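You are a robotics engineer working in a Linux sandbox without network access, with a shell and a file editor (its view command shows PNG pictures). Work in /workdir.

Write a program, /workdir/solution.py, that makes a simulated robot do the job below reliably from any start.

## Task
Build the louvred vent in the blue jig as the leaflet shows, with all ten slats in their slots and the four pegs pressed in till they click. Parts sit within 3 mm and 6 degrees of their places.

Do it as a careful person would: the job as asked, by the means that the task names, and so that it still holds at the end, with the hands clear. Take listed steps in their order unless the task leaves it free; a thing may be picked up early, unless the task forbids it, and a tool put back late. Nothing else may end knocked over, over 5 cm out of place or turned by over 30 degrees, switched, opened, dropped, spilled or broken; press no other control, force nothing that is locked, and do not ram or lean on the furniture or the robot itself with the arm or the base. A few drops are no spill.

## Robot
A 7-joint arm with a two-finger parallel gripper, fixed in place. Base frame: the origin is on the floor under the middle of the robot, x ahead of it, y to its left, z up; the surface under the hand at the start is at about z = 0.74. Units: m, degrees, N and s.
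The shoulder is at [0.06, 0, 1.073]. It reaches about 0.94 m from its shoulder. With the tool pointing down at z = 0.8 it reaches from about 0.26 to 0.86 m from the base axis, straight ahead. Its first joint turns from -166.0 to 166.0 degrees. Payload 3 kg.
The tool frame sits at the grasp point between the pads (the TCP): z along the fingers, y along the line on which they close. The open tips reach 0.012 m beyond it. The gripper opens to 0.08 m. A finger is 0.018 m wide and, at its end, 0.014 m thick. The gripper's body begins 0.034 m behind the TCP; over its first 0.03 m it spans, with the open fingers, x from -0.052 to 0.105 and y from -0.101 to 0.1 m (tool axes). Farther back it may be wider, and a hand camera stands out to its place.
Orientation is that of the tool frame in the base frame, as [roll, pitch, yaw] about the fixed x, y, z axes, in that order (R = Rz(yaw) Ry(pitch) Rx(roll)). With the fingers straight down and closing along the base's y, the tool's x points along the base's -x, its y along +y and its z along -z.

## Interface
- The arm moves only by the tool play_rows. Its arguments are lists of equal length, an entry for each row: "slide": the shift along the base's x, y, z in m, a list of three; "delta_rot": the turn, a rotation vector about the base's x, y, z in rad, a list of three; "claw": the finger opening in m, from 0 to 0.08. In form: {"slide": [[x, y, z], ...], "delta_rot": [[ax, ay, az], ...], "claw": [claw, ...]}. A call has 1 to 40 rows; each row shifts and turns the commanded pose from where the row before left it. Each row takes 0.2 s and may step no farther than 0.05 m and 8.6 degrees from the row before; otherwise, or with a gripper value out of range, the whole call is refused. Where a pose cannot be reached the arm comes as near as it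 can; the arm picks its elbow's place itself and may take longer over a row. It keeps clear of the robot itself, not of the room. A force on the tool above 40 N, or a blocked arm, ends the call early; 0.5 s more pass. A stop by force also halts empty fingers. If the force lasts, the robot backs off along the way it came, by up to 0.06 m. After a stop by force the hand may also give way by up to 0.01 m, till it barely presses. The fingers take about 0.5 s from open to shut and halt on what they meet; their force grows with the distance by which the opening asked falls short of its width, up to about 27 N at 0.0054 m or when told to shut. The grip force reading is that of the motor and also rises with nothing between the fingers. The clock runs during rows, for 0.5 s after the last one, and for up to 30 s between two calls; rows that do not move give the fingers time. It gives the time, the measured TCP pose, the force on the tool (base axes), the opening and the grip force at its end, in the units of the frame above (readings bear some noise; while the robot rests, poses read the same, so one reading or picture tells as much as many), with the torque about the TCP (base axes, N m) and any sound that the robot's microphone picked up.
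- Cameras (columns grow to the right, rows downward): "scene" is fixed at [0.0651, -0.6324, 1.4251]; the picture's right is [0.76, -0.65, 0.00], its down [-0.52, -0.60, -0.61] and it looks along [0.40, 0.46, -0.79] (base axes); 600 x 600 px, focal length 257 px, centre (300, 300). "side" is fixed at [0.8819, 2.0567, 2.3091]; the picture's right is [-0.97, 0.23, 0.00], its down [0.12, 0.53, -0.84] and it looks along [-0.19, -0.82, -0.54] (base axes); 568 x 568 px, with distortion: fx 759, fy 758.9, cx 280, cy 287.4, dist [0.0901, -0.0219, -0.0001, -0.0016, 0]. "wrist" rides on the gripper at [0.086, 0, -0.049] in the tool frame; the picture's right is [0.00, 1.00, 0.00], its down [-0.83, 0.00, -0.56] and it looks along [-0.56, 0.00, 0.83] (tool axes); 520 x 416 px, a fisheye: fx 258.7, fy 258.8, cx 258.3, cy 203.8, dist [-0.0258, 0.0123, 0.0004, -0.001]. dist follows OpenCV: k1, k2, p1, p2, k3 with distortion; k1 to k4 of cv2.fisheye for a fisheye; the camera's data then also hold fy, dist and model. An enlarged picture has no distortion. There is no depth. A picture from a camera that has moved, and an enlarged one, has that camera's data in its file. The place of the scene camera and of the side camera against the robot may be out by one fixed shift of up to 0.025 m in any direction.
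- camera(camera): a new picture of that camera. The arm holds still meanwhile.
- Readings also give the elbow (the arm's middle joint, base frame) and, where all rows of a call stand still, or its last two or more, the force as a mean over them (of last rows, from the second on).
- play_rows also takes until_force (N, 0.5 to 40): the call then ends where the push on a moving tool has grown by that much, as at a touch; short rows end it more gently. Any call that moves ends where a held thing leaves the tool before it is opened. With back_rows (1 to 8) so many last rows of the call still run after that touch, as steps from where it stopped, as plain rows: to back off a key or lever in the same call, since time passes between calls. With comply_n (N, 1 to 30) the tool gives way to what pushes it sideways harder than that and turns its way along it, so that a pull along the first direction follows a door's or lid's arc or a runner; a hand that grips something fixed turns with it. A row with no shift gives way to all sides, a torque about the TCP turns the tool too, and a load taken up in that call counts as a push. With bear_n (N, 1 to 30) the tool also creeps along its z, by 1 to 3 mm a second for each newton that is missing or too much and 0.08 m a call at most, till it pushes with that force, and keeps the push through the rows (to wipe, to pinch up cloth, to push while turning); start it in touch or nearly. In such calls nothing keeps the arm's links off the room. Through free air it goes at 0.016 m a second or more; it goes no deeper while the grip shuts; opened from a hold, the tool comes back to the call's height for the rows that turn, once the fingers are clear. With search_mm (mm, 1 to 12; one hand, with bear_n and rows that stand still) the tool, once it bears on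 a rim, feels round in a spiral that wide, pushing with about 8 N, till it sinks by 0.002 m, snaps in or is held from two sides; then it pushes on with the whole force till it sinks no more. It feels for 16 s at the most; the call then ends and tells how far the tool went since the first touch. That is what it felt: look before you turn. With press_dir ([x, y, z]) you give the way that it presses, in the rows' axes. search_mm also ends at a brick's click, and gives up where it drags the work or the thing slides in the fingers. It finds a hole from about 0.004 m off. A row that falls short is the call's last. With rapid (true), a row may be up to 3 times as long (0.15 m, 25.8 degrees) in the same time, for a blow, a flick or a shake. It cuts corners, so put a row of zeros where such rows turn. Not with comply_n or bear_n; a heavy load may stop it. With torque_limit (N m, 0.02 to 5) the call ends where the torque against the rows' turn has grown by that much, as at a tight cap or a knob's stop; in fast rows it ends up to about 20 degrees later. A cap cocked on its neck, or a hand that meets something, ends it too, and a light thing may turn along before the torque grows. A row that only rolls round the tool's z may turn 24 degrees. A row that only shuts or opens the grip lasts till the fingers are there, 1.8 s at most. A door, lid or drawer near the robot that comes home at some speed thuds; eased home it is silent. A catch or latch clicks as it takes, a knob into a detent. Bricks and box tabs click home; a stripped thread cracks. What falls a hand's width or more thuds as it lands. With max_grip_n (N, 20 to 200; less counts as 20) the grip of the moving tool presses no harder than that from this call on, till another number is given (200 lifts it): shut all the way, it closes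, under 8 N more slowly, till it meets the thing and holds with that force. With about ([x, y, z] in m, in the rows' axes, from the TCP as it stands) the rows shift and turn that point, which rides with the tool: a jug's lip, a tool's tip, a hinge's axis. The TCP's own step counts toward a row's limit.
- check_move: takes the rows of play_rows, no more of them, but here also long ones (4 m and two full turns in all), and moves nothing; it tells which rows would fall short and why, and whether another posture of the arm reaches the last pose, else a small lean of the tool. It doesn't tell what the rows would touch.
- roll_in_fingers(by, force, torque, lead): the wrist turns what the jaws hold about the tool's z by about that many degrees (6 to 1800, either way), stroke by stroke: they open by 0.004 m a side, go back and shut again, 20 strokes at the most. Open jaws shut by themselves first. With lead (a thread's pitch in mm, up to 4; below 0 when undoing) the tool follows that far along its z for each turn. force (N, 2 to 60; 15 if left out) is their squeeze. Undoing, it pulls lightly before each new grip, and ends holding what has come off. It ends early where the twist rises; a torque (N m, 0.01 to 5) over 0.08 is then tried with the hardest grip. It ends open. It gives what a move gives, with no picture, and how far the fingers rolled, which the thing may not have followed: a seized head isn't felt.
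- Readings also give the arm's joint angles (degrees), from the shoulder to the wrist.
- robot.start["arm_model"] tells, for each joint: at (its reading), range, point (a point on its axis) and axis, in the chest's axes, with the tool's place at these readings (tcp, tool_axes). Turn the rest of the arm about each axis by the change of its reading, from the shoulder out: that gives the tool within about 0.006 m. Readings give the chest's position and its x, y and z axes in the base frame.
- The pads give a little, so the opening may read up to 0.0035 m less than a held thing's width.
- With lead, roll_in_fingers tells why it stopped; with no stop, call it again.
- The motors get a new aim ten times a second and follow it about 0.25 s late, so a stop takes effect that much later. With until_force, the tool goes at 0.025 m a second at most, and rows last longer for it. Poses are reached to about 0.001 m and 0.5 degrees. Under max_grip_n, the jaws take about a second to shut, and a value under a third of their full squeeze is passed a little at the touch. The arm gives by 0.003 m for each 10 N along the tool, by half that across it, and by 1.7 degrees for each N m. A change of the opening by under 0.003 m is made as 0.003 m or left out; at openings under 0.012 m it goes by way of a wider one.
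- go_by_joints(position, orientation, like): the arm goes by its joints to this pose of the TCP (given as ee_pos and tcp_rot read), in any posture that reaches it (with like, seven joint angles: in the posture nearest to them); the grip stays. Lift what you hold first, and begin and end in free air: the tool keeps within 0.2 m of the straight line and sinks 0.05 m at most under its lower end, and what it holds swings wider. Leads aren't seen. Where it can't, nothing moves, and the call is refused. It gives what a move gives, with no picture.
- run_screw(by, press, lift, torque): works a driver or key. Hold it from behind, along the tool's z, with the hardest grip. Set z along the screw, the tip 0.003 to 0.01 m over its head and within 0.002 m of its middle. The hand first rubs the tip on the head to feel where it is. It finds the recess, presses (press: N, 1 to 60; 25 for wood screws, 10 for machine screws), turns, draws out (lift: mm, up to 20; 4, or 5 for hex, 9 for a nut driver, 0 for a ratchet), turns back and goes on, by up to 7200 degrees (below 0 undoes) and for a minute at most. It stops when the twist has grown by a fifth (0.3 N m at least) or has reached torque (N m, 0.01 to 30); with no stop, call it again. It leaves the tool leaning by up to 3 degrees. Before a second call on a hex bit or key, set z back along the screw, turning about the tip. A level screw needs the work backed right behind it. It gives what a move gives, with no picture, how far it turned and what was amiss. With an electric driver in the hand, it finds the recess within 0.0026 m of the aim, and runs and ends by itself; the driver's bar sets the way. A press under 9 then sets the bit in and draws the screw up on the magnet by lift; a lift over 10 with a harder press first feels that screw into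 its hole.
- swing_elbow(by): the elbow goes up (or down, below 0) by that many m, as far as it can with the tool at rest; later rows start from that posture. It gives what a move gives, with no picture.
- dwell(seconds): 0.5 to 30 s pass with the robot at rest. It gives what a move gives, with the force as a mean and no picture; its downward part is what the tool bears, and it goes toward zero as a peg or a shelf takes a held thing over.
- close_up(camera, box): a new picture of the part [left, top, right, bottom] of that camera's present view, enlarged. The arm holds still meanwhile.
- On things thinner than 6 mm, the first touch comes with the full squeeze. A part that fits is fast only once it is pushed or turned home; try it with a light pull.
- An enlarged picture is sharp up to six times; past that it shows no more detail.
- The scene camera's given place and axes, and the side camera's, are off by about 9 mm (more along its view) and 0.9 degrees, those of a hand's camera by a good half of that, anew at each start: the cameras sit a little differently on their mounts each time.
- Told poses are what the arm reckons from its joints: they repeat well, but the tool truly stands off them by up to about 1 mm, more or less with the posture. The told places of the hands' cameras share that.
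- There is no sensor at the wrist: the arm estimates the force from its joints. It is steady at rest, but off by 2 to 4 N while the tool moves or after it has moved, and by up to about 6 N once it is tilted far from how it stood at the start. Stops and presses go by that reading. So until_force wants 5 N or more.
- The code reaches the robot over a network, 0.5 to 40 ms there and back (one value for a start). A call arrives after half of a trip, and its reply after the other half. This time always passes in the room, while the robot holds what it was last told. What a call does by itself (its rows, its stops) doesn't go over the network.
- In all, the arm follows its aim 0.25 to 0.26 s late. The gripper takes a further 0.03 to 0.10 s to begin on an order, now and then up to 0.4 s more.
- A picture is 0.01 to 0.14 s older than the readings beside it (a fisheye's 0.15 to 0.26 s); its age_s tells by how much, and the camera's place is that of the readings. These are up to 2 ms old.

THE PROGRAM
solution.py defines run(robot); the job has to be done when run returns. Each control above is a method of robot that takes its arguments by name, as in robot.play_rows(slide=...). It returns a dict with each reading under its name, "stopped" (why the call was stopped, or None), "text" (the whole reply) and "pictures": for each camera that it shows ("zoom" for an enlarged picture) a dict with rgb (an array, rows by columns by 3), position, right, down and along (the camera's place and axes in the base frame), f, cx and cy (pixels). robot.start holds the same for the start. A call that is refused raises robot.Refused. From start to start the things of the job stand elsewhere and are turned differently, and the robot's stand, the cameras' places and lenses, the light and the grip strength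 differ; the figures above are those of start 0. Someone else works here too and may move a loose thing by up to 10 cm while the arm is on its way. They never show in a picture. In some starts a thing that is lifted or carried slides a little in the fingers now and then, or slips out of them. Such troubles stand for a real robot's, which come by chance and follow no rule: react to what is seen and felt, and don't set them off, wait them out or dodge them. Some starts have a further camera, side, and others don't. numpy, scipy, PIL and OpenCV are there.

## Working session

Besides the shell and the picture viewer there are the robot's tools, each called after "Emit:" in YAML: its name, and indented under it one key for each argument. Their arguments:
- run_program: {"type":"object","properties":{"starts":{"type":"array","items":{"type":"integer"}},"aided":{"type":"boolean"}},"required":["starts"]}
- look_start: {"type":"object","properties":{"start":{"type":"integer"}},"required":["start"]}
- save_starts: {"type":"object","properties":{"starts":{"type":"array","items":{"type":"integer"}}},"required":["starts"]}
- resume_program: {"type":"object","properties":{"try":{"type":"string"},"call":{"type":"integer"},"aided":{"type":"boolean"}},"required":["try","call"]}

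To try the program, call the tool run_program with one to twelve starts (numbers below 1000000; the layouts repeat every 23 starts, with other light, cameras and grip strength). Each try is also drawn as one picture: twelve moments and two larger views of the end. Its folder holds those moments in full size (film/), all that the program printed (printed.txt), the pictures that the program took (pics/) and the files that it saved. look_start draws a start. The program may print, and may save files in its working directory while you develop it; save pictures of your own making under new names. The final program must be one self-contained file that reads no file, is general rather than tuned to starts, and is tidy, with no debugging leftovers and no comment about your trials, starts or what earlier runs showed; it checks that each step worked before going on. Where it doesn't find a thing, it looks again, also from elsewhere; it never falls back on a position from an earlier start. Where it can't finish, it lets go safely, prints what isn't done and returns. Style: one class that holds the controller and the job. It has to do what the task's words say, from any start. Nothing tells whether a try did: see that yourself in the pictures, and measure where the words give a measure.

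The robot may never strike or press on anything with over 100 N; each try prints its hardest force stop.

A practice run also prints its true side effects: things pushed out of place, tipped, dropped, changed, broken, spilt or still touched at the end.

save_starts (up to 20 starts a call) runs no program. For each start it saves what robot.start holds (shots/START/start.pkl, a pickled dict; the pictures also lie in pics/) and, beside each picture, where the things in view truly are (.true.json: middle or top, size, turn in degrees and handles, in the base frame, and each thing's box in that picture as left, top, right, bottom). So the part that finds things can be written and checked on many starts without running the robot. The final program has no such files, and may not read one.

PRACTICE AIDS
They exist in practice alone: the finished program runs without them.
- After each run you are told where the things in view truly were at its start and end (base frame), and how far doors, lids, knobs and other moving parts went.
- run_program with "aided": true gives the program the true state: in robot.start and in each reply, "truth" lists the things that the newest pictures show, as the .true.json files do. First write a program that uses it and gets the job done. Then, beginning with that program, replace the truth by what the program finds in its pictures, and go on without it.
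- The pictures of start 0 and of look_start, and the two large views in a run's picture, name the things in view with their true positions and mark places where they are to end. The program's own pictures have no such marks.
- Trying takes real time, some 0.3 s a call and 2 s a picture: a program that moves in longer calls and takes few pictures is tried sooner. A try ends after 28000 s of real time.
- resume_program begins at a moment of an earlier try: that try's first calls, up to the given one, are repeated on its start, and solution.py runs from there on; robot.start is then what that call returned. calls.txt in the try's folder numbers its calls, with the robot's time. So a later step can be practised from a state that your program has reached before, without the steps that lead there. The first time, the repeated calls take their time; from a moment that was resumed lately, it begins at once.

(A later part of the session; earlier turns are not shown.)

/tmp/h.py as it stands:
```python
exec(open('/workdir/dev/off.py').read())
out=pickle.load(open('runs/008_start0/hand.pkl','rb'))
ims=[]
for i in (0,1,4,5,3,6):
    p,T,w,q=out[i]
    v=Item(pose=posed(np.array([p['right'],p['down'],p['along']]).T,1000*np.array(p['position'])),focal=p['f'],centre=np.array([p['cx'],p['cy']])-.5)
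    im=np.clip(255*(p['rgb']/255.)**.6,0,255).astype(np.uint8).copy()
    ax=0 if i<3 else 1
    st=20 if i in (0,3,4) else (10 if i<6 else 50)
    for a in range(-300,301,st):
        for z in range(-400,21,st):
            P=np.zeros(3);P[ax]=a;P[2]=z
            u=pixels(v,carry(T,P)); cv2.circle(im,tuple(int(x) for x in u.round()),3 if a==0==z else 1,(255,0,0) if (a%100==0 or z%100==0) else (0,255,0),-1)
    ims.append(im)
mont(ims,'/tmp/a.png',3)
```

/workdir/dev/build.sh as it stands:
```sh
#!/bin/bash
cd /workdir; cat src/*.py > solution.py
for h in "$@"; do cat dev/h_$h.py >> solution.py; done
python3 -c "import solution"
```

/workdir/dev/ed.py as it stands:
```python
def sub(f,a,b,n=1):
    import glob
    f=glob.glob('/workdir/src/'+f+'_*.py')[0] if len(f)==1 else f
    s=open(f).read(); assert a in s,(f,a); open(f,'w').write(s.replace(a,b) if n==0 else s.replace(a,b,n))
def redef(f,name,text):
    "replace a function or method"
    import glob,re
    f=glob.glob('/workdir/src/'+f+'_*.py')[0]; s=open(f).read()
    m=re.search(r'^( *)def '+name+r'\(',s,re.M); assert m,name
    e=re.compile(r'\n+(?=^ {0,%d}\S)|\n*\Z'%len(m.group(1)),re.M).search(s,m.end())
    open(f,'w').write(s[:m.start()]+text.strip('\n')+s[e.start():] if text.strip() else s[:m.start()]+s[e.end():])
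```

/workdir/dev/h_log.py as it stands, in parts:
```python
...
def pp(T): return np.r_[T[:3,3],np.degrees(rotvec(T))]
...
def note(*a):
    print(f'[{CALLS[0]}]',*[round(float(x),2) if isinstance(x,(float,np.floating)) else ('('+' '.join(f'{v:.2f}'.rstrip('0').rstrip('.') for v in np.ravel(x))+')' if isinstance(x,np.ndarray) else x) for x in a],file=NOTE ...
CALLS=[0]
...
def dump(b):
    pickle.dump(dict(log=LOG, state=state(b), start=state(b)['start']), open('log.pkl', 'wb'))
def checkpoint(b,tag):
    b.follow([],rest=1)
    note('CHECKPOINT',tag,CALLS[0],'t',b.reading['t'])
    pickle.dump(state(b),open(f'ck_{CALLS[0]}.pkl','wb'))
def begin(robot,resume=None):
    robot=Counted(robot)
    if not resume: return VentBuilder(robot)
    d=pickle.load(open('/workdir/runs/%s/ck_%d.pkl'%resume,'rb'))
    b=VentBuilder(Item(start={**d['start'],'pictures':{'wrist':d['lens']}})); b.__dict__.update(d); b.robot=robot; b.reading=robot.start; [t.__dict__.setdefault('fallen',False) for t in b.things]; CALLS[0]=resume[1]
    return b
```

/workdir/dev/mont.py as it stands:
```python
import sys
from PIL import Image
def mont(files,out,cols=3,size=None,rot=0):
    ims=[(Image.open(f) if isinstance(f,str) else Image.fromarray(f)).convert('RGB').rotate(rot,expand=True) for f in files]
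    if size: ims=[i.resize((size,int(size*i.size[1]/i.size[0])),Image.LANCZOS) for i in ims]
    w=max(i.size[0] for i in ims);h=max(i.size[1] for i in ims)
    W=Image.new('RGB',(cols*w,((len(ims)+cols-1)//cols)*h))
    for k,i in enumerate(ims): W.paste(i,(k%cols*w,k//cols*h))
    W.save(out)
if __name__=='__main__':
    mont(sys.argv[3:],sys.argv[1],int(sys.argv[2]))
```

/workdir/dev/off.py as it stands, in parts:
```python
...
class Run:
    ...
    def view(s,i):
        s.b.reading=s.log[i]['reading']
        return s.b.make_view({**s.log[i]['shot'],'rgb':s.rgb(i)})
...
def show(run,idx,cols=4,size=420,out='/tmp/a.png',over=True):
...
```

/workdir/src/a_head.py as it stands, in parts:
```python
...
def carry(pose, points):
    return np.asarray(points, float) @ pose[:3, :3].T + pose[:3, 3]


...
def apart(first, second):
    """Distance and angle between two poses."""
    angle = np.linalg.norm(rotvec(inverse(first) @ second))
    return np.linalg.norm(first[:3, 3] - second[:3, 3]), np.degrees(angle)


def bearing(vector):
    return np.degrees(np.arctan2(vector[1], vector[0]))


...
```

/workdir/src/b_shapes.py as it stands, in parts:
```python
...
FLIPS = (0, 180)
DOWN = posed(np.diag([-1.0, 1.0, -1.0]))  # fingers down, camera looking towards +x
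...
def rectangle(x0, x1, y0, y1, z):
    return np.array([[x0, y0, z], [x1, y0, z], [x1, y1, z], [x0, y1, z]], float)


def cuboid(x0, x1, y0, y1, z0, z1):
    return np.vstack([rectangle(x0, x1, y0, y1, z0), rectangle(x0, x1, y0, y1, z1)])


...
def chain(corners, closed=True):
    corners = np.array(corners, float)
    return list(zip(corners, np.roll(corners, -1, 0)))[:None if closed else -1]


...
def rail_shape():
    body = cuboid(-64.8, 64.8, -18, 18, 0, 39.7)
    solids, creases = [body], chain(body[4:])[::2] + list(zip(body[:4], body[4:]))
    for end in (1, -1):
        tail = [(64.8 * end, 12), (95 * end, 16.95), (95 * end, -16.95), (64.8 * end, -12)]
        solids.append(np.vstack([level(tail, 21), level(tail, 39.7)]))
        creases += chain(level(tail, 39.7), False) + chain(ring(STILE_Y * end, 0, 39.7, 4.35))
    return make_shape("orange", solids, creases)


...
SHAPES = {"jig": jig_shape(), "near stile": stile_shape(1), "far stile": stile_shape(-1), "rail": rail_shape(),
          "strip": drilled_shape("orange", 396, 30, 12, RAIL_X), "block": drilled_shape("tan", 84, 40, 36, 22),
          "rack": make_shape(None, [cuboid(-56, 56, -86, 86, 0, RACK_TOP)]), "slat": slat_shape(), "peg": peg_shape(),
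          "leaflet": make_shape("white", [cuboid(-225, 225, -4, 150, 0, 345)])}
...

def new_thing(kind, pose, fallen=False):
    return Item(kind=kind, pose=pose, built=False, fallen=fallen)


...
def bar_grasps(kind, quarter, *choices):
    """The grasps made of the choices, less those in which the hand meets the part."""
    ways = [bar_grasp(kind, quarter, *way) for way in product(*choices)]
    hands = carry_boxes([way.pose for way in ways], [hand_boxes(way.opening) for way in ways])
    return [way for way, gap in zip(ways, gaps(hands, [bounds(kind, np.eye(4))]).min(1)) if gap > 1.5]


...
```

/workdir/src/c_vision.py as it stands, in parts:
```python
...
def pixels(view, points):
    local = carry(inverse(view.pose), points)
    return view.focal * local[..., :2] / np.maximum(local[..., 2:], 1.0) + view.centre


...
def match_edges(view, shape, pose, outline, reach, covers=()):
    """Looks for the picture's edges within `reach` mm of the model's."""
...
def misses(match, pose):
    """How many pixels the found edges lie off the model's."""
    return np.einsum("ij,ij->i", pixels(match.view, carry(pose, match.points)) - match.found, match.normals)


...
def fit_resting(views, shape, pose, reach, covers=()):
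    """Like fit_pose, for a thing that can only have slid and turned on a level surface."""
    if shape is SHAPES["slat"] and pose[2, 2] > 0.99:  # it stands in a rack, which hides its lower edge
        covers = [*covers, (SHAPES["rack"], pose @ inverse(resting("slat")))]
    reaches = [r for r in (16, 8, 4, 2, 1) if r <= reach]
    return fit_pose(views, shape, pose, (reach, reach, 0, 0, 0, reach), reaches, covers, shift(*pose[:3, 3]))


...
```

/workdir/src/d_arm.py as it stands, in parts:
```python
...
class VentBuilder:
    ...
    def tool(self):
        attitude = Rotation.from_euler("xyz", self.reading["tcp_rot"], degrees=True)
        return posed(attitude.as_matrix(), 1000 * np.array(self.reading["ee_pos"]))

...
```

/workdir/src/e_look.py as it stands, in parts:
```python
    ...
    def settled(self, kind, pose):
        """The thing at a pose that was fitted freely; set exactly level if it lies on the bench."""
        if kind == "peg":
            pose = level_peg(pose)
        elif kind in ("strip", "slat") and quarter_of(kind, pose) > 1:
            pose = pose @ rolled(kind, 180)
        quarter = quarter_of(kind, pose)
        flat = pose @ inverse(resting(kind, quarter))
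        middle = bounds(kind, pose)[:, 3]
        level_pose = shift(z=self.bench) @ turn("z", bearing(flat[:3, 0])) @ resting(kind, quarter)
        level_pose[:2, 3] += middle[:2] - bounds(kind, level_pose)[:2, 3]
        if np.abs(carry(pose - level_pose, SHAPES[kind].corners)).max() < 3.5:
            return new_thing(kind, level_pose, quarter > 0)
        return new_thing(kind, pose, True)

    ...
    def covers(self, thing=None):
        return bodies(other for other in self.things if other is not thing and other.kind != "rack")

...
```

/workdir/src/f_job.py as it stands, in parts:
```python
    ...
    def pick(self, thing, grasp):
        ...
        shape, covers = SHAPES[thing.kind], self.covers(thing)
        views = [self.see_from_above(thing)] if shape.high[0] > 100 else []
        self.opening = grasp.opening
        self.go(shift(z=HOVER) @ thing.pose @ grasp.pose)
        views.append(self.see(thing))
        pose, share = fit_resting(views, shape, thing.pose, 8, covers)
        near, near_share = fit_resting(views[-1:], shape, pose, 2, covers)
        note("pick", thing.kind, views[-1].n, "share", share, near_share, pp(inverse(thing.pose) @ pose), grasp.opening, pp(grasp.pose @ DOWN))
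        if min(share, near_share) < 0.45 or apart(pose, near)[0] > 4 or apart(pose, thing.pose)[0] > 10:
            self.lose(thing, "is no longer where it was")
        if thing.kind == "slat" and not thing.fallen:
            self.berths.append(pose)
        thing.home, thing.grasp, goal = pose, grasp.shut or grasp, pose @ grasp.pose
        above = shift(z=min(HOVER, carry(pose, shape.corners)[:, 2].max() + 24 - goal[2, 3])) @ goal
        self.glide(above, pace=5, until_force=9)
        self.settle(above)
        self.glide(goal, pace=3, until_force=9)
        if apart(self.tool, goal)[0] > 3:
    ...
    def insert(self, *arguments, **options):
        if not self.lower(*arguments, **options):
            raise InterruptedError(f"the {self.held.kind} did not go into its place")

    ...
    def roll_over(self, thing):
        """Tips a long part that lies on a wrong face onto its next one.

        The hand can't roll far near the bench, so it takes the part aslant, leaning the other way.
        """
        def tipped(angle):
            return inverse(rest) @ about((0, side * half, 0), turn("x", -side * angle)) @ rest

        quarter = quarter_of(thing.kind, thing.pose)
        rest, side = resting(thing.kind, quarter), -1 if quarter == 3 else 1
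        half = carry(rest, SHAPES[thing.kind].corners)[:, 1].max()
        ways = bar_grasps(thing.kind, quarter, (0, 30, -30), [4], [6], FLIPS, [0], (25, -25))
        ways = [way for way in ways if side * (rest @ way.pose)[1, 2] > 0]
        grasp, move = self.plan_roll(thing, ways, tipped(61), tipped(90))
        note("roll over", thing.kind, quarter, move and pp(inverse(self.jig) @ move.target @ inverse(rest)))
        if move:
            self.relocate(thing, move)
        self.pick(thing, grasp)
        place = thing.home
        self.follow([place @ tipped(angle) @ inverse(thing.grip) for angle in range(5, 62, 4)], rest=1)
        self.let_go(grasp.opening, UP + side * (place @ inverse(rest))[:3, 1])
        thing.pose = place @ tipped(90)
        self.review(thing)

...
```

Emit:
resume_program:
  try: "023_start16"
  call: 227
  aided: true

```text
start 16: the program crashed; ended at 469 s after 29 calls; force stops 0; side effects: none; picture: runs/026_start16/film.png
truly, at the start (base frame, m): near louvre stile middle [0.47, 0.062, 0.76], turned 180.0 degrees; dovetailed rail middle [0.499, 0.226, 0.76], turned -4.0 degrees; cover strip middle [0.285, -0.211, 0.746], turned -91.0 degrees; louvre slat middle [0.293, 0.174, 0.77], turned 178.0 degrees; louvre slat middle [0.326, 0.172, 0.77], turned 178.0 degrees; louvre slat middle [0.359, 0.171, 0.77], turned 180.0 degrees; louvre slat middle [0.392, 0.169, 0.77], turned 177.0 degrees; louvre slat middle [0.425, 0.168, 0.77], turned 178.0 degrees; far louvre stile middle [0.47, -0.482, 0.76], turned 0.0 degrees; dovetailed rail middle [0.508, -0.659, 0.76], turned 0.0 degrees; cover strip middle [0.618, -0.202, 0.746], turned -78.0 degrees; louvre slat middle [0.277, -0.628, 0.77], turned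 180.0 degrees; louvre slat middle [0.31, -0.627, 0.77], turned 180.0 degrees; louvre slat middle [0.343, -0.625, 0.77], turned 180.0 degrees; louvre slat middle [0.376, -0.624, 0.77], turned 180.0 degrees; louvre slat middle [0.409, -0.622, 0.77], turned 180.0 degrees
truly, at the end (base frame, m): near louvre stile middle [0.365, -0.209, 0.769], turned -90.0 degrees; dovetailed rail middle [0.529, 0.239, 0.758], turned 165.0 degrees; cover strip middle [0.285, -0.211, 0.746], turned -91.0 degrees; louvre slat middle [0.293, 0.174, 0.77], turned 178.0 degrees; louvre slat middle [0.326, 0.172, 0.77], turned 178.0 degrees; louvre slat middle [0.359, 0.171, 0.77], turned 180.0 degrees; louvre slat middle [0.392, 0.169, 0.77], turned 177.0 degrees; louvre slat middle [0.425, 0.168, 0.77], turned 178.0 degrees; far louvre stile middle [0.525, -0.21, 0.769], turned -90.0 degrees; dovetailed rail middle [0.508, -0.659, 0.76], turned 0.0 degrees; cover strip middle [0.618, -0.202, 0.746], turned -78.0 degrees; louvre slat middle [0.277, -0.628, 0.77], turned 180.0 degrees; louvre slat middle [0.31, -0.627, 0.77], turned 180.0 degrees; louvre slat middle [0.343, -0.625, 0.77], turned 180.0 degrees; louvre slat middle [0.376, -0.624, 0.77], turned 180.0 degrees; louvre slat middle [0.409, -0.622, 0.77], turned 180.0 degrees
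Traceback (most recent call last):
  File "solution.py", line 1825, in run
    b.roll_over([t for t in b.things if t.fallen][0])
    ~~~~~~~~~~~^^^^^^^^^^^^^^^^^^^^^^^^^^^^^^^^^^^^^^
  File "solution.py", line 1440, in roll_over
    self.pick(thing, grasp)
    ~~~~~~~~~^^^^^^^^^^^^^^
  File "solution.py", line 1295, in pick
    self.lose(thing, "is no longer where it was")
    ~~~~~~~~~^^^^^^^^^^^^^^^^^^^^^^^^^^^^^^^^^^^^
  File "solution.py", line 1166, in lose
    raise InterruptedError(f"the {thing.kind} {why}")
InterruptedError: the rail is no longer where it was
```

```bash
cd /workdir && grep -e snap -e CHECK -e pick -e inspect -e roll -e grip -e '>' runs/026_start16/notes.txt | cut -c1-220
```

```text
[227] roll over rail 1 (-448.38 84.09 -8.77 0.01 0.01 165.66)
[229] pick rail 0 share 0.93 0.93 (-0.17 0 0.35 0 -0.1 0) 56 (40 16 19.85 -90 0 0)
[237]   grip 39.6 (0.1 -0.07 -0.12 0.1 -0 -0.03) [-1.9, 0.0, 1.6]
[246] snap  56.4 (539.1 276.6 774.2 -0.09 -0.07 75.5) [-1.3, -2.9, 1.7] [('dovetailed rail', array([529., 239., 758.]), 90, [0.74, 0.776])]
[248] snap  56.4 (538.7 276.5 793.8 -0.09 -0.07 75.5) [-1.7, -0.2, 0.8] [('dovetailed rail', array([529., 239., 758.]), 90, [0.74, 0.776])]
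[250] snap  56.4 (539.2 276.8 828.7 -0.02 -0.15 75.5) [-1.9, -3.3, 2.0] [('dovetailed rail', array([529., 239., 758.]), 90, [0.74, 0.776])]
[252] snap  56.4 (542.4 291.9 906.7 -16.52 21.22 74.52) [0.6, -1.9, 2.1] [('dovetailed rail', array([529., 239., 758.]), 90, [0.74, 0.776])]
[255] snap  52.5 (540.6 265.4 829.7 21.06 16.51 74) [0.2, -4.8, 3.7] [('dovetailed rail', array([529., 239., 758.]), 90, [0.74, 0.776])]
[256] pick rail 4 share 0.4 0.4 (-0.19 -0 -0.5 0 0.08 0) 52 (30 15.6 24.08 -65 0 0)
```

```bash
cd /workdir && cat > /tmp/t2.py <<'EOF'
exec(open('/workdir/dev/off.py').read())
r=Run('026_start16')
ims=show(r,[3,4],out=None); v=r.view(4)
ims.append(np.dstack([v.masks['orange']*255]*3).astype(np.uint8))
mont(ims,'/tmp/a.png',3,520)
EOF
python3 /tmp/t2.py
```

```text
(no output)
```

View /tmp/a.png

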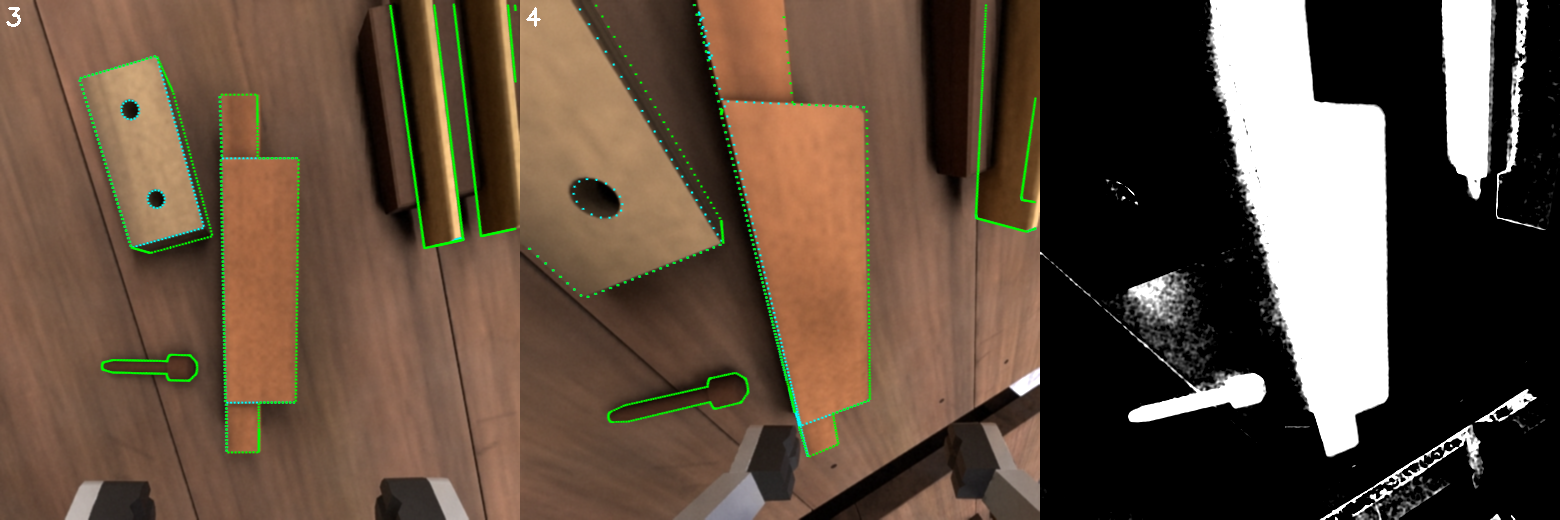

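```bash
cd /workdir && cat > /tmp/t2.py <<'EOF'
exec(open('/workdir/dev/off.py').read())
r=Run('026_start16'); b=r.b; v=r.view(4); b.things=r.log[4]['things']; t=[t for t in b.things if t.fallen][0]
p,s=fit_resting([v],SHAPES['rail'],t.pose,8,b.covers(t)); print(s,v.image.shape)
im=np.clip(v.image*1.3,0,255).astype(np.uint8)
for o in (True,False):
    m=match_edges(v,SHAPES['rail'],p,o,1,b.covers(t)); e=misses(m,p); at=pixels(v,carry(p,m.points))
    print(o,len(e),(m.weight>0).mean(),((abs(e)<.5*m.span)&(m.weight>0)).mean())
    for a,w,x,sp in zip(at,m.weight,e,m.span): cv2.circle(im,tuple(a.round().astype(int).tolist()),1,(255,0,0) if w==0 else (0,255,0) if abs(x)<.5*sp else (0,0,255),-1)
mont([im],'/tmp/a.png',1,900)
EOF
python3 /tmp/t2.py; cat runs/02[12]*/notes.txt | awk '$2=="pick"{for(i=1;i<NF;i++) if($i=="share") print $3,$(i+1),$(i+2)}' | sort -k3 -n | head -12
```

```text
0.4 (520, 520, 3)
True 240 0.7458333333333333 0.4083333333333333
False 265 0.9509433962264151 0.4075471698113208
peg 0.28 0.28
far 0.36 0.38
peg 0.38 0.4
rail 0.4 0.4
rail 0.41 0.4
peg 0.41 0.41
peg 0.54 0.54
slat 0.61 0.61
peg 0.65 0.65
slat 0.64 0.65
slat 0.66 0.67
peg 0.69 0.7
```

View /tmp/a.png

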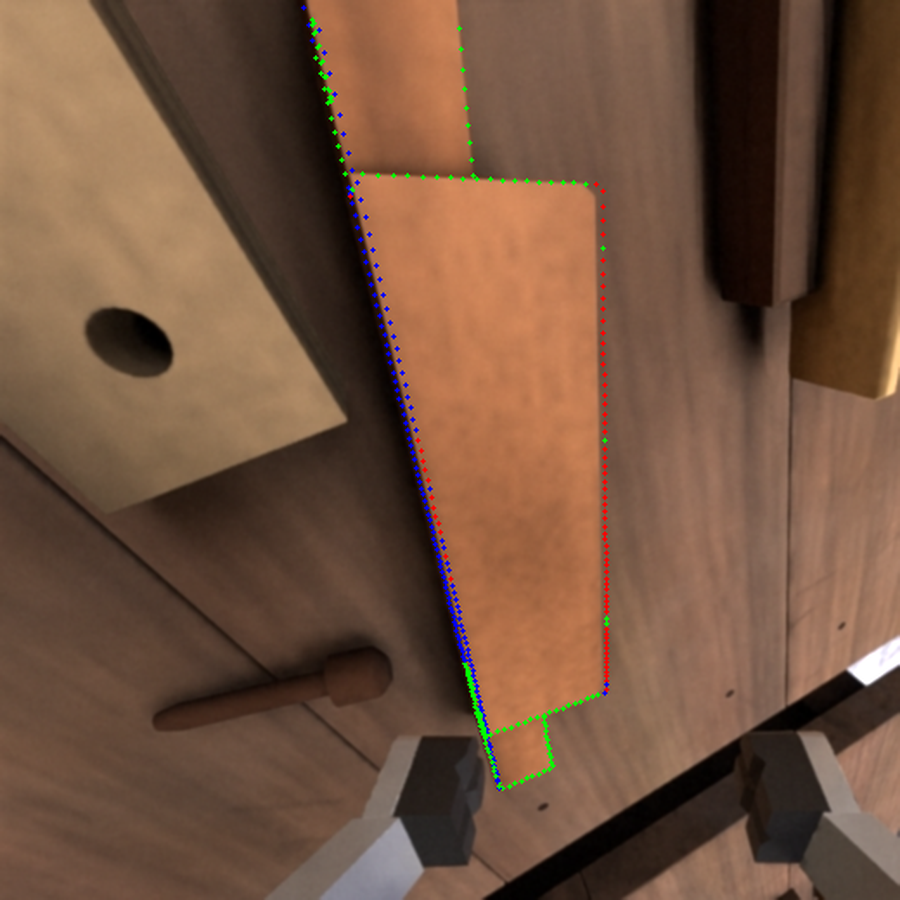

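```bash
cd /workdir && grep -E ' pick .* share 0\.[0-5]' runs/02[12]*/notes.txt | cut -c1-150; for s in 3 7 14; do grep -c SLID runs/022_start$s/notes.txt; grep -e SETBACK -e poked runs/022_start$s/notes.txt; done; grep -h sight runs/022_start{3,7,14}/notes.txt | awk '{print $3,$(NF-2),$(NF-1),$NF}' | paste - - | head -40; grep -h ' down' runs/022_start{3,7,14}/notes.txt | grep -v '(0 0) -*0\.' | grep -v '(0, 0)' | cut -c1-80
```

```text
runs/021_start13/notes.txt:[138] pick far stile 41 share 0.36 0.38 (1.63 -0.2 0 0 0 -0.12) 46 (0 0 38 0 0 180)
runs/021_start15/notes.txt:[104] pick peg 32 share 0.54 0.54 (-0.02 -0.31 -0.19 0.12 0 -0.01) 72 (-6.46 0 -13.32 64.84 -64.84 -72.01)
runs/021_start16/notes.txt:[79] pick peg 28 share 0.28 0.28 (0.02 1.43 0.14 3.14 -0 -0.33) 72 (-7.46 -5 -13.22 -64.84 -64.84 72.01)
runs/021_start16/notes.txt:[105] pick peg 39 share 0.41 0.41 (-0 1.26 -0.04 2.9 -0 -0.3) 72 (-7.46 -5 -13.22 -64.84 -64.84 72.01)
runs/021_start16/notes.txt:[131] pick peg 50 share 0.38 0.4 (0.01 1.65 0.09 2.47 -0 -0.26) 72 (-7.46 -5 -13.22 -64.84 -64.84 72.01)
runs/021_start7/notes.txt:[209] pick rail 60 share 0.4 0.4 (-1 -1.39 0 0 -0 -0.86) 52 (0 0 29.7 0 0 180)
runs/021_start7/notes.txt:[235] pick rail 71 share 0.41 0.4 (-0.69 -1.64 0 0 -0 -0.39) 52 (0 0 29.7 0 0 180)
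0
5
0
[68] SETBACK the peg slipped out of the fingers
[686] SETBACK the peg slipped out of the fingers
near 0.99 (0.47 -0.18)	rail 0.67 (0.11 -0.39)
near 0.8 (-1 -0.14)	rail 0.82 (-0.01 -0.32)
near 0.91 (0.61 -0.2)	slat 0.84 (0.02 0.32)
near 0.91 (0.19 -0.37)	slat 0.87 (0.01 -0.5)
near 0.84 (-0.01 -0.14)	slat 0.9 (-0 0.3)
near 0.85 (0.31 -0.16)	slat 0.9 (0.02 0.51)
near 0.84 (0.7 -0.23)	slat 0.93 (-0.01 0.34)
near 0.86 (0.54 -0.37)	slat 0.87 (-0.01 -0.97)
near 0.86 (0.44 -0.21)	slat 0.9 (-0.04 -0.25)
near 0.85 (0.32 -0.15)	slat 0.95 (-0.08 0.19)
near 0.83 (0.25 -0.34)	slat 0.89 (-0.08 0.02)
near 0.77 (0.18 -0.34)	slat 0.93 (-0.03 -0.51)
far 1.0 (0.31 -0.38)	rail 0.88 (0.17 -0.09)
near 0.83 (-0.69 0.04)	rail 0.85 (-0.12 -0.14)
near 0.88 (-0.19 -0.22)	slat 0.86 (-0.14 -0.17)
near 0.88 (0.03 -0.32)	slat 0.91 (-0.12 0.01)
near 0.83 (0.16 -0.16)	slat 0.86 (-0.11 -1.13)
near 0.83 (0.32 -0.17)	slat 0.93 (-0.13 -0.34)
near 0.89 (0.8 -0.12)	slat 0.85 (-0.19 0.23)
near 0.94 (0.33 -0.25)	slat 0.89 (-0.14 0.02)
near 0.9 (0.52 -0.17)	slat 0.91 (-0.1 -0.54)
near 0.91 (0.41 -0.43)	slat 0.98 (-0.09 0.16)
near 0.91 (0.06 -0.2)	slat 0.94 (-0.08 0.44)
near 0.71 (0.33 -0.26)	slat 0.95 (-0.11 -0.24)
near 1.0 (0.27 -0.36)	rail 0.92 (-0.15 0.01)
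near 0.84 (0.22 -0.23)	rail 0.96 (-0.18 -0.21)
near 0.9 (0.34 0.16)	slat 0.88 (-0.21 -0.05)
near 0.89 (0.32 0.08)	slat 0.89 (-0.2 -0.17)
near 0.84 (0.45 0.11)	slat 0.94 (-0.17 -0.36)
near 0.85 (0.77 -0.01)	slat 0.95 (-0.19 0.16)
near 0.86 (0.9 -0)	slat 0.94 (-0.21 0.19)
near 0.88 (0.86 -0.07)	slat 0.93 (-0.14 0.61)
near 0.84 (0.46 -0.08)	slat 0.94 (-0.17 0.12)
near 0.82 (0.27 -0.14)	slat 0.9 (-0.16 0.26)
near 0.81 (0.2 -0.06)	slat 0.95 (-0.22 0.31)
near 0.77 (0.02 0.09)	slat 0.83 (-0.29 0.15)
[236]   down (0 0) 19.95 (20 19.91) [-1.4, 0.3, 2.2] [0.13, -0.33, 0.06]
[240]   down (1.2 0) -0.05 (0 -0.09) [-0.8, 0.1, 1.0] [0.03, -0.22, -0.09]
[363]   down (0 0) -1.31 (-1.15 -1.46) [0.4, 2.2, 3.3] [0.17, -0.28, -0.05]
[445]   down (0 0) -1.09 (-1.05 -1.14) [-0.3, 1.0, 0.9] [0.11, -0.24, 0.1]
[593]   down (0 0) 1.9 (1.88 1.88) [-2.3, 1.5, -0.5] [0.27, -0.12, -0.01]
[632]   down (0 0) 3.42 (3.39 3.39) [-0.3, 2.0, 1.7] [0.11, -0.03, 0.12]
[675]   down (0 0) -1.32 (-1.3 -1.3) [-2.6, 1.7, 3.4] [0.25, -0.12, 0.04]
[295]   down (0 1.2) 2.99 (2.79 3.19) [-4.4, -0.3, 0.4] [0.08, 0.03, 0.1]
[302]   down (0 -1.2) 2.36 (2.36 2.36) [-0.4, -1.9, 5.7] [0.23, 0.21, 0.17]
[378]   down (0 0) -1.34 (-1.43 -1.25) [-1.7, 1.0, 0.2] [0.02, -0.19, 0.32]
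[455]   down (0 0) -1.19 (-1.37 -1) [-0.9, 0.0, 0.1] [0.07, -0.11, 0.38]
[596]   down (0 0) 4.36 (4.37 4.37) [-4.3, -0.4, 2.6] [0.29, -0.48, 0.11]
[709]   down (0 0) 3.32 (3.32 3.32) [-1.5, 1.3, -3.2] [0.15, 0.0, 0.23]
[389]   down (0 0) -1.29 (-1.25 -1.32) [1.5, 0.9, 2.9] [0.03, 0.12, -0.03]
[495]   down (0 0) -1.14 (-0.96 -1.31) [0.2, -0.4, 0.7] [0.0, -0.23, 0.1]
[579]   down (0 0) 1.37 (1.53 1.21) [-1.6, -2.8, 9.1] [0.17, -0.02, -0.03]
[731]   down (0 0) -1.05 (-1.03 -1.03) [-3.9, 2.4, 3.0] [-0.06, -0.34, 0.11]
[773]   down (0 0) 1.36 (1.35 1.35) [-0.4, -0.9, 4.2] [-0.07, -0.38, -0.17]
[813]   down (0 0) 1.95 (1.95 1.95) [-0.6, -1.8, -1.8] [-0.03, -0.11, 0.0]
```

```bash
cd /workdir && cat > /tmp/e1.py <<'EOF'
import sys; sys.path.insert(0,'/workdir/dev')
from ed import *
sub('b','''    body = cuboid(-64.8, 64.8, -18, 18, 0, 39.7)
    solids, creases = [body], chain(body[4:])[::2] + list(zip(body[:4], body[4:]))
''','''    body = cuboid(-64.8, 64.8, -18, 18, 2, 39.7)
    solids = [np.vstack([body, rectangle(-63, 63, -16, 16, 0)])]
    creases = chain(body[4:])[::2] + list(zip(body[:4], body[4:]))
''')
sub('b','''def new_thing(kind, pose, fallen=False):
    return Item(kind=kind, pose=pose, built=False, fallen=fallen)''','''def new_thing(kind, pose, fallen=False, inspected=False):
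    return Item(kind=kind, pose=pose, built=False, fallen=fallen, inspected=inspected)''')
sub('e','''            return new_thing(kind, level_pose, quarter > 0)
        return new_thing(kind, pose, True)''','''            return new_thing(kind, level_pose, fallen=quarter > 0, inspected=True)
        return new_thing(kind, pose, fallen=True, inspected=True)''')
sub('f','''        if min(share, near_share) < 0.45 or apart(pose, near)[0] > 4 or apart(pose, thing.pose)[0] > 10:
''','''        doubtful = min(share, near_share) < (0.25 if thing.inspected else 0.45)
        if doubtful or apart(pose, near)[0] > 4 or apart(pose, thing.pose)[0] > 10:
''')
sub('f','''        half = carry(rest, SHAPES[thing.kind].corners)[:, 1].max()
        ways = bar_grasps(thing.kind, quarter, (0, 30, -30), [4], [6], FLIPS, [0], (25, -25))''','''        _, half, top = carry(rest, SHAPES[thing.kind].corners).max(0)
        past_balance = min(61, bearing((top, 2 * half)) + 20)
        ways = bar_grasps(thing.kind, quarter, (0, 30, -30), [3.5], [6], FLIPS, [0], (24, -24))''')
sub('f','tipped(61), tipped(90))','tipped(past_balance), tipped(90))')
sub('f','for angle in range(5, 62, 4)]','for angle in np.linspace(0, past_balance, 16)]')
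EOF
python3 /tmp/e1.py; bash dev/build.sh log s; rm -f notes.txt
```

```text
(no output)
```

Emit:
resume_program:
  try: "023_start16"
  call: 227
  aided: true

```text
start 16: the program crashed; ended at 440 s after 2 calls; force stops 0; side effects: none; picture: runs/027_start16/film.png
truly, at the start (base frame, m): near louvre stile middle [0.47, 0.062, 0.76], turned 180.0 degrees; dovetailed rail middle [0.499, 0.226, 0.76], turned -4.0 degrees; cover strip middle [0.285, -0.211, 0.746], turned -91.0 degrees; louvre slat middle [0.293, 0.174, 0.77], turned 178.0 degrees; louvre slat middle [0.326, 0.172, 0.77], turned 178.0 degrees; louvre slat middle [0.359, 0.171, 0.77], turned 180.0 degrees; louvre slat middle [0.392, 0.169, 0.77], turned 177.0 degrees; louvre slat middle [0.425, 0.168, 0.77], turned 178.0 degrees; far louvre stile middle [0.47, -0.482, 0.76], turned 0.0 degrees; dovetailed rail middle [0.508, -0.659, 0.76], turned 0.0 degrees; cover strip middle [0.618, -0.202, 0.746], turned -78.0 degrees; louvre slat middle [0.277, -0.628, 0.77], turned 180.0 degrees; louvre slat middle [0.31, -0.627, 0.77], turned 180.0 degrees; louvre slat middle [0.343, -0.625, 0.77], turned 180.0 degrees; louvre slat middle [0.376, -0.624, 0.77], turned 180.0 degrees; louvre slat middle [0.409, -0.622, 0.77], turned 180.0 degrees
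truly, at the end (base frame, m): near louvre stile middle [0.365, -0.209, 0.769], turned -90.0 degrees; dovetailed rail middle [0.524, 0.219, 0.758], turned 166.0 degrees; cover strip middle [0.285, -0.211, 0.746], turned -91.0 degrees; louvre slat middle [0.293, 0.174, 0.77], turned 178.0 degrees; louvre slat middle [0.326, 0.172, 0.77], turned 178.0 degrees; louvre slat middle [0.359, 0.171, 0.77], turned 180.0 degrees; louvre slat middle [0.392, 0.169, 0.77], turned 177.0 degrees; louvre slat middle [0.425, 0.168, 0.77], turned 178.0 degrees; far louvre stile middle [0.525, -0.21, 0.769], turned -90.0 degrees; dovetailed rail middle [0.508, -0.659, 0.76], turned 0.0 degrees; cover strip middle [0.618, -0.202, 0.746], turned -78.0 degrees; louvre slat middle [0.277, -0.628, 0.77], turned 180.0 degrees; louvre slat middle [0.31, -0.627, 0.77], turned 180.0 degrees; louvre slat middle [0.343, -0.625, 0.77], turned 180.0 degrees; louvre slat middle [0.376, -0.624, 0.77], turned 180.0 degrees; louvre slat middle [0.409, -0.622, 0.77], turned 180.0 degrees
Traceback (most recent call last):
  File "solution.py", line 1828, in run
    b.roll_over([t for t in b.things if t.fallen][0])
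    ~~~~~~~~~~~^^^^^^^^^^^^^^^^^^^^^^^^^^^^^^^^^^^^^^
  File "solution.py", line 1442, in roll_over
    self.relocate(thing, move)
    ~~~~~~~~~~~~~^^^^^^^^^^^^^
  File "solution.py", line 1390, in relocate
    self.pick(thing, plan.grasp)
    ~~~~~~~~~^^^^^^^^^^^^^^^^^^^
  File "solution.py", line 1295, in pick
    doubtful = min(share, near_share) < (0.25 if thing.inspected else 0.45)
                                                 ^^^^^^^^^^^^^^^
AttributeError: 'types.SimpleNamespace' object has no attribute 'inspected'
```

```bash
cd /workdir && grep -e snap -e CHECK -e pick -e inspect -e roll -e grip -e '>' runs/027_start16/notes.txt | cut -c1-220 | tail -14
```

```text
[227] roll over rail 1 (-448.38 84.09 -8.77 0.01 0.01 165.66)
[229] pick rail 0 share 0.93 0.93 (-0.19 0 0.23 -0 -0.05 0) 56 (40 16 19.85 -90 0 0)
```

```bash
cd /workdir && sed -i "s/\[t.__dict__.setdefault('fallen',False) for t in b.things\]/[t.__dict__.setdefault(k,False) for t in b.things for k in ('fallen','inspected')]/" dev/h_log.py; cat > dev/h_s.py <<'EOF'

def snap(b,tag='',name=''):
    r=b.robot._r.camera(camera='wrist'); CALLS[0]+=1
    tr=r.get('truth'); tr=tr if isinstance(tr,list) else tr['things'] if tr else []
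    near=sorted([x for x in tr if name in x['name']],key=lambda x:np.linalg.norm(1000*np.array(x['centre'])-b.tool[:3,3]))[:1]
    note('snap',tag,b.width,pp(b.tool@DOWN),b.reading['force'],[(x['name'],np.round(1000*np.array(x['centre'])),x['tilt'],x['foot_top_z']) for x in near])
def run(robot):
    b = begin(robot,('023_start16',227))
    try:
        lg=b.let_go; pk=b.pick
        def let_go(*a): snap(b,'before'); lg(*a); snap(b,'after')
        def pick(*a): pk(*a); snap(b,'picked')
        b.let_go=let_go; b.pick=pick
        t=[t for t in b.things if t.fallen][0]
        for _ in range(3): b.roll_over(t); checkpoint(b,'rolled')
    except InterruptedError as e: print(e)
    finally: dump(b)
EOF
bash dev/build.sh log s; rm -f notes.txt
```

```text
(no output)
```

Emit:
resume_program:
  try: "023_start16"
  call: 227
  aided: true

```text
start 16: the program ran to its end; ended at 625 s after 133 calls; force stops 0; side effects: none; picture: runs/028_start16/film.png
truly, at the start (base frame, m): near louvre stile middle [0.47, 0.062, 0.76], turned 180.0 degrees; dovetailed rail middle [0.499, 0.226, 0.76], turned -4.0 degrees; cover strip middle [0.285, -0.211, 0.746], turned -91.0 degrees; louvre slat middle [0.293, 0.174, 0.77], turned 178.0 degrees; louvre slat middle [0.326, 0.172, 0.77], turned 178.0 degrees; louvre slat middle [0.359, 0.171, 0.77], turned 180.0 degrees; louvre slat middle [0.392, 0.169, 0.77], turned 177.0 degrees; louvre slat middle [0.425, 0.168, 0.77], turned 178.0 degrees; far louvre stile middle [0.47, -0.482, 0.76], turned 0.0 degrees; dovetailed rail middle [0.508, -0.659, 0.76], turned 0.0 degrees; cover strip middle [0.618, -0.202, 0.746], turned -78.0 degrees; louvre slat middle [0.277, -0.628, 0.77], turned 180.0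 degrees; louvre slat middle [0.31, -0.627, 0.77], turned 180.0 degrees; louvre slat middle [0.343, -0.625, 0.77], turned 180.0 degrees; louvre slat middle [0.376, -0.624, 0.77], turned 180.0 degrees; louvre slat middle [0.409, -0.622, 0.77], turned 180.0 degrees
truly, at the end (base frame, m): near louvre stile middle [0.365, -0.209, 0.769], turned -90.0 degrees; dovetailed rail middle [0.545, 0.275, 0.76], turned -19.0 degrees; cover strip middle [0.285, -0.211, 0.746], turned -91.0 degrees; louvre slat middle [0.291, 0.172, 0.77], turned 87.0 degrees; louvre slat middle [0.324, 0.17, 0.77], turned 87.0 degrees; louvre slat middle [0.357, 0.168, 0.77], turned 87.0 degrees; louvre slat middle [0.39, 0.164, 0.77], turned -3.0 degrees; louvre slat middle [0.42, 0.139, 0.77], turned 88.0 degrees; far louvre stile middle [0.525, -0.21, 0.769], turned -90.0 degrees; dovetailed rail middle [0.508, -0.659, 0.76], turned 0.0 degrees; cover strip middle [0.618, -0.202, 0.746], turned -78.0 degrees; louvre slat middle [0.277, -0.628, 0.77], turned 180.0 degrees; louvre slat middle [0.31, -0.627, 0.77], turned 180.0 degrees; louvre slat middle [0.343, -0.625, 0.77], turned 180.0 degrees; louvre slat middle [0.376, -0.624, 0.77], turned 180.0 degrees; louvre slat middle [0.409, -0.622, 0.77], turned 180.0 degrees
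```

```bash
cd /workdir && grep -e snap -e CHECK -e 'pick ' -e inspect -e roll  -e '>' runs/028_start16/notes.txt | cut -c1-200 | tail -34
```

```text
[227] roll over rail 1 (-448.38 84.09 -8.77 0.01 0.01 165.66)
[229] pick rail 0 share 0.94 0.94 (-0.24 0 0.18 -0 -0.07 0) 56 (40 16 19.85 -90 0 0)
[238] snap picked 39.6 (534 256.7 774.7 -0.04 -0.3 75.4) [-0.7, -0.1, 0.9] [('dovetailed rail', array([523., 218., 758.]), 90, [0.74, 0.776])]
[248] snap before 39.6 (539.4 277.3 774.6 -0 -0 75.5) [0.3, -2.0, 4.5] [('dovetailed rail', array([529., 239., 758.]), 90, [0.74, 0.776])]
[252] snap after 56.4 (539.1 276.8 828.9 -0 -0 75.5) [-2.3, -1.8, 0.8] [('dovetailed rail', array([529., 239., 758.]), 90, [0.74, 0.776])]
[256] pick rail 4 share 0.58 0.56 (-0.08 0 -0.46 0 0.11 0) 51 (30 16.61 24.02 -66 0 0)
[266] snap picked 42.3 (541.1 266.6 777.6 20.26 15.67 74.76) [-2.2, -4.1, 8.1] [('dovetailed rail', array([529., 239., 759.]), 92, [0.74, 0.777])]
[268] snap before 41.1 (496.5 276.3 781.8 -31.2 -24.47 73.07) [-2.5, 1.4, 0.0] [('dovetailed rail', array([502., 243., 766.]), 36, [0.739, 0.793])]
[272] snap after 51.0 (482.3 280.1 830.5 -31.11 -24.43 73.18) [-2.1, 1.5, -0.2] [('dovetailed rail', array([492., 246., 760.]), 0, [0.74, 0.78])]
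[279] inspect rail 6 (0.91 0.92 0.6 0.61 0.54) (-456.45 46.97 -8.62 -0.06 -0.24 162.53) 0
[280] CHECKPOINT rolled 280 t 509.6
[280] roll over rail 0 (-486.47 98.87 -8.76 0.01 0.01 162.53)
[282] pick rail 9 share 0.94 0.94 (-0.03 -0.23 0 0 -0 -0.02) 52 (0 0 37.7 0 0 0)
[290] snap picked 35.7 (492.5 245.9 778.3 -0.02 -0.15 72.5) [-1.0, -1.4, 1.4] [('dovetailed rail', array([492., 247., 760.]), 0, [0.74, 0.78])]
[300] snap before 35.7 (545.4 275.5 778.2 -0.09 -0.06 72.5) [-1.1, -0.5, 2.3] [('dovetailed rail', array([545., 276., 760.]), 0, [0.74, 0.78])]
[304] snap after 51.6 (544.2 274.9 832.4 0 0 72.5) [0.4, -0.4, 1.7] [('dovetailed rail', array([544., 276., 760.]), 0, [0.74, 0.78])]
[308] pick rail 13 share 0.84 0.84 (0.13 -0.08 0 -0 -0 -0.01) 47 (0 -4.17 39.13 24 0 0)
[319] snap picked 38.1 (550 274.1 782.6 20.53 14.69 71.57) [-0.1, -3.8, 7.7] [('dovetailed rail', array([545., 276., 761.]), 6, [0.74, 0.783])]
[321] snap before 37.2 (502.8 288.2 782.3 -32.09 -23.62 69.97) [-2.7, 0.9, 4.0] [('dovetailed rail', array([517., 283., 765.]), 51, [0.739, 0.792])]
[325] snap after 47.1 (489.8 292.2 830.1 -32 -23.55 69.99) [-0.5, 2.8, 0.7] [('dovetailed rail', array([506., 286., 758.]), 90, [0.74, 0.776])]
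[332] inspect rail 15 (0.87 0.87 0.48 0.56 0.53) (-490.19 80.26 9.71 -17.9 -118.08 118.07) 3
[333] CHECKPOINT rolled 333 t 581.8
[333] roll over rail 3 None
[335] pick rail 18 share 0.82 0.82 (-0.27 0 -0.47 -0 0.14 0) 51 (-30 -16.61 24.02 66 0 0)
[346] snap picked 42.3 (494.6 258.9 777.1 -20.48 -15.13 71.79) [0.9, 2.1, 5.3] [('dovetailed rail', array([507., 287., 759.]), 94, [0.74, 0.778])]
[348] snap before 41.4 (536.9 245.7 779.6 32.15 23.36 69.95) [-0.4, -4.3, 4.8] [('dovetailed rail', array([532., 279., 766.]), 37, [0.739, 0.793])]
[352] snap after 51.3 (550.7 241.9 827.6 32.15 23.36 69.95) [0.2, -3.4, 3.5] [('dovetailed rail', array([545., 275., 760.]), 0, [0.74, 0.78])]
[359] inspect rail 20 (0.94 0.94 0.6 0.64 0.54) (-484.85 100.07 -8.47 -0.1 -0.2 161.06) 0
[360] CHECKPOINT rolled 360 t 624.5
```

```bash
cd /workdir && cat > /tmp/t2.py <<'EOF'
exec(open('/workdir/dev/off.py').read())
r=Run('028_start16'); print([(i,L['call']) for i,L in enumerate(r.log)])
show(r,[3,4,5,6,7,12,16,21],4,420)
EOF
python3 /tmp/t2.py; grep -e posture -e travel -e drift runs/028_start16/notes.txt | cut -c1-150
```

```text
[(0, 229), (1, 237), (2, 242), (3, 254), (4, 256), (5, 265), (6, 275), (7, 277), (8, 279), (9, 282), (10, 289), (11, 294), (12, 306), (13, 308), (14, 318), (15, 328), (16, 330), (17, 332), (18, 335), (19, 345), (20, 354), (21, 357), (22, 359)]
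[272] posture (102.8 40.5 -62.7 146 -24.6 -4.8 1.3) (40.71 18.39 -5.41 136.9 -91.78 25.77 46.03)
[325] posture (99.5 38.6 -60.8 141.4 -37.1 1.4 14.2) (42.02 19.64 -5.18 134.79 -85.37 27.89 43.92)
[353]    drift (-28 22 57 122 -25 48 -95) (27 12 -0 123 0 45 -112)
[354] posture (-27.9 21.8 57 122.4 -24.9 48 -95) (27.3 11.93 -0 123.39 0 44.67 -112.24)
```

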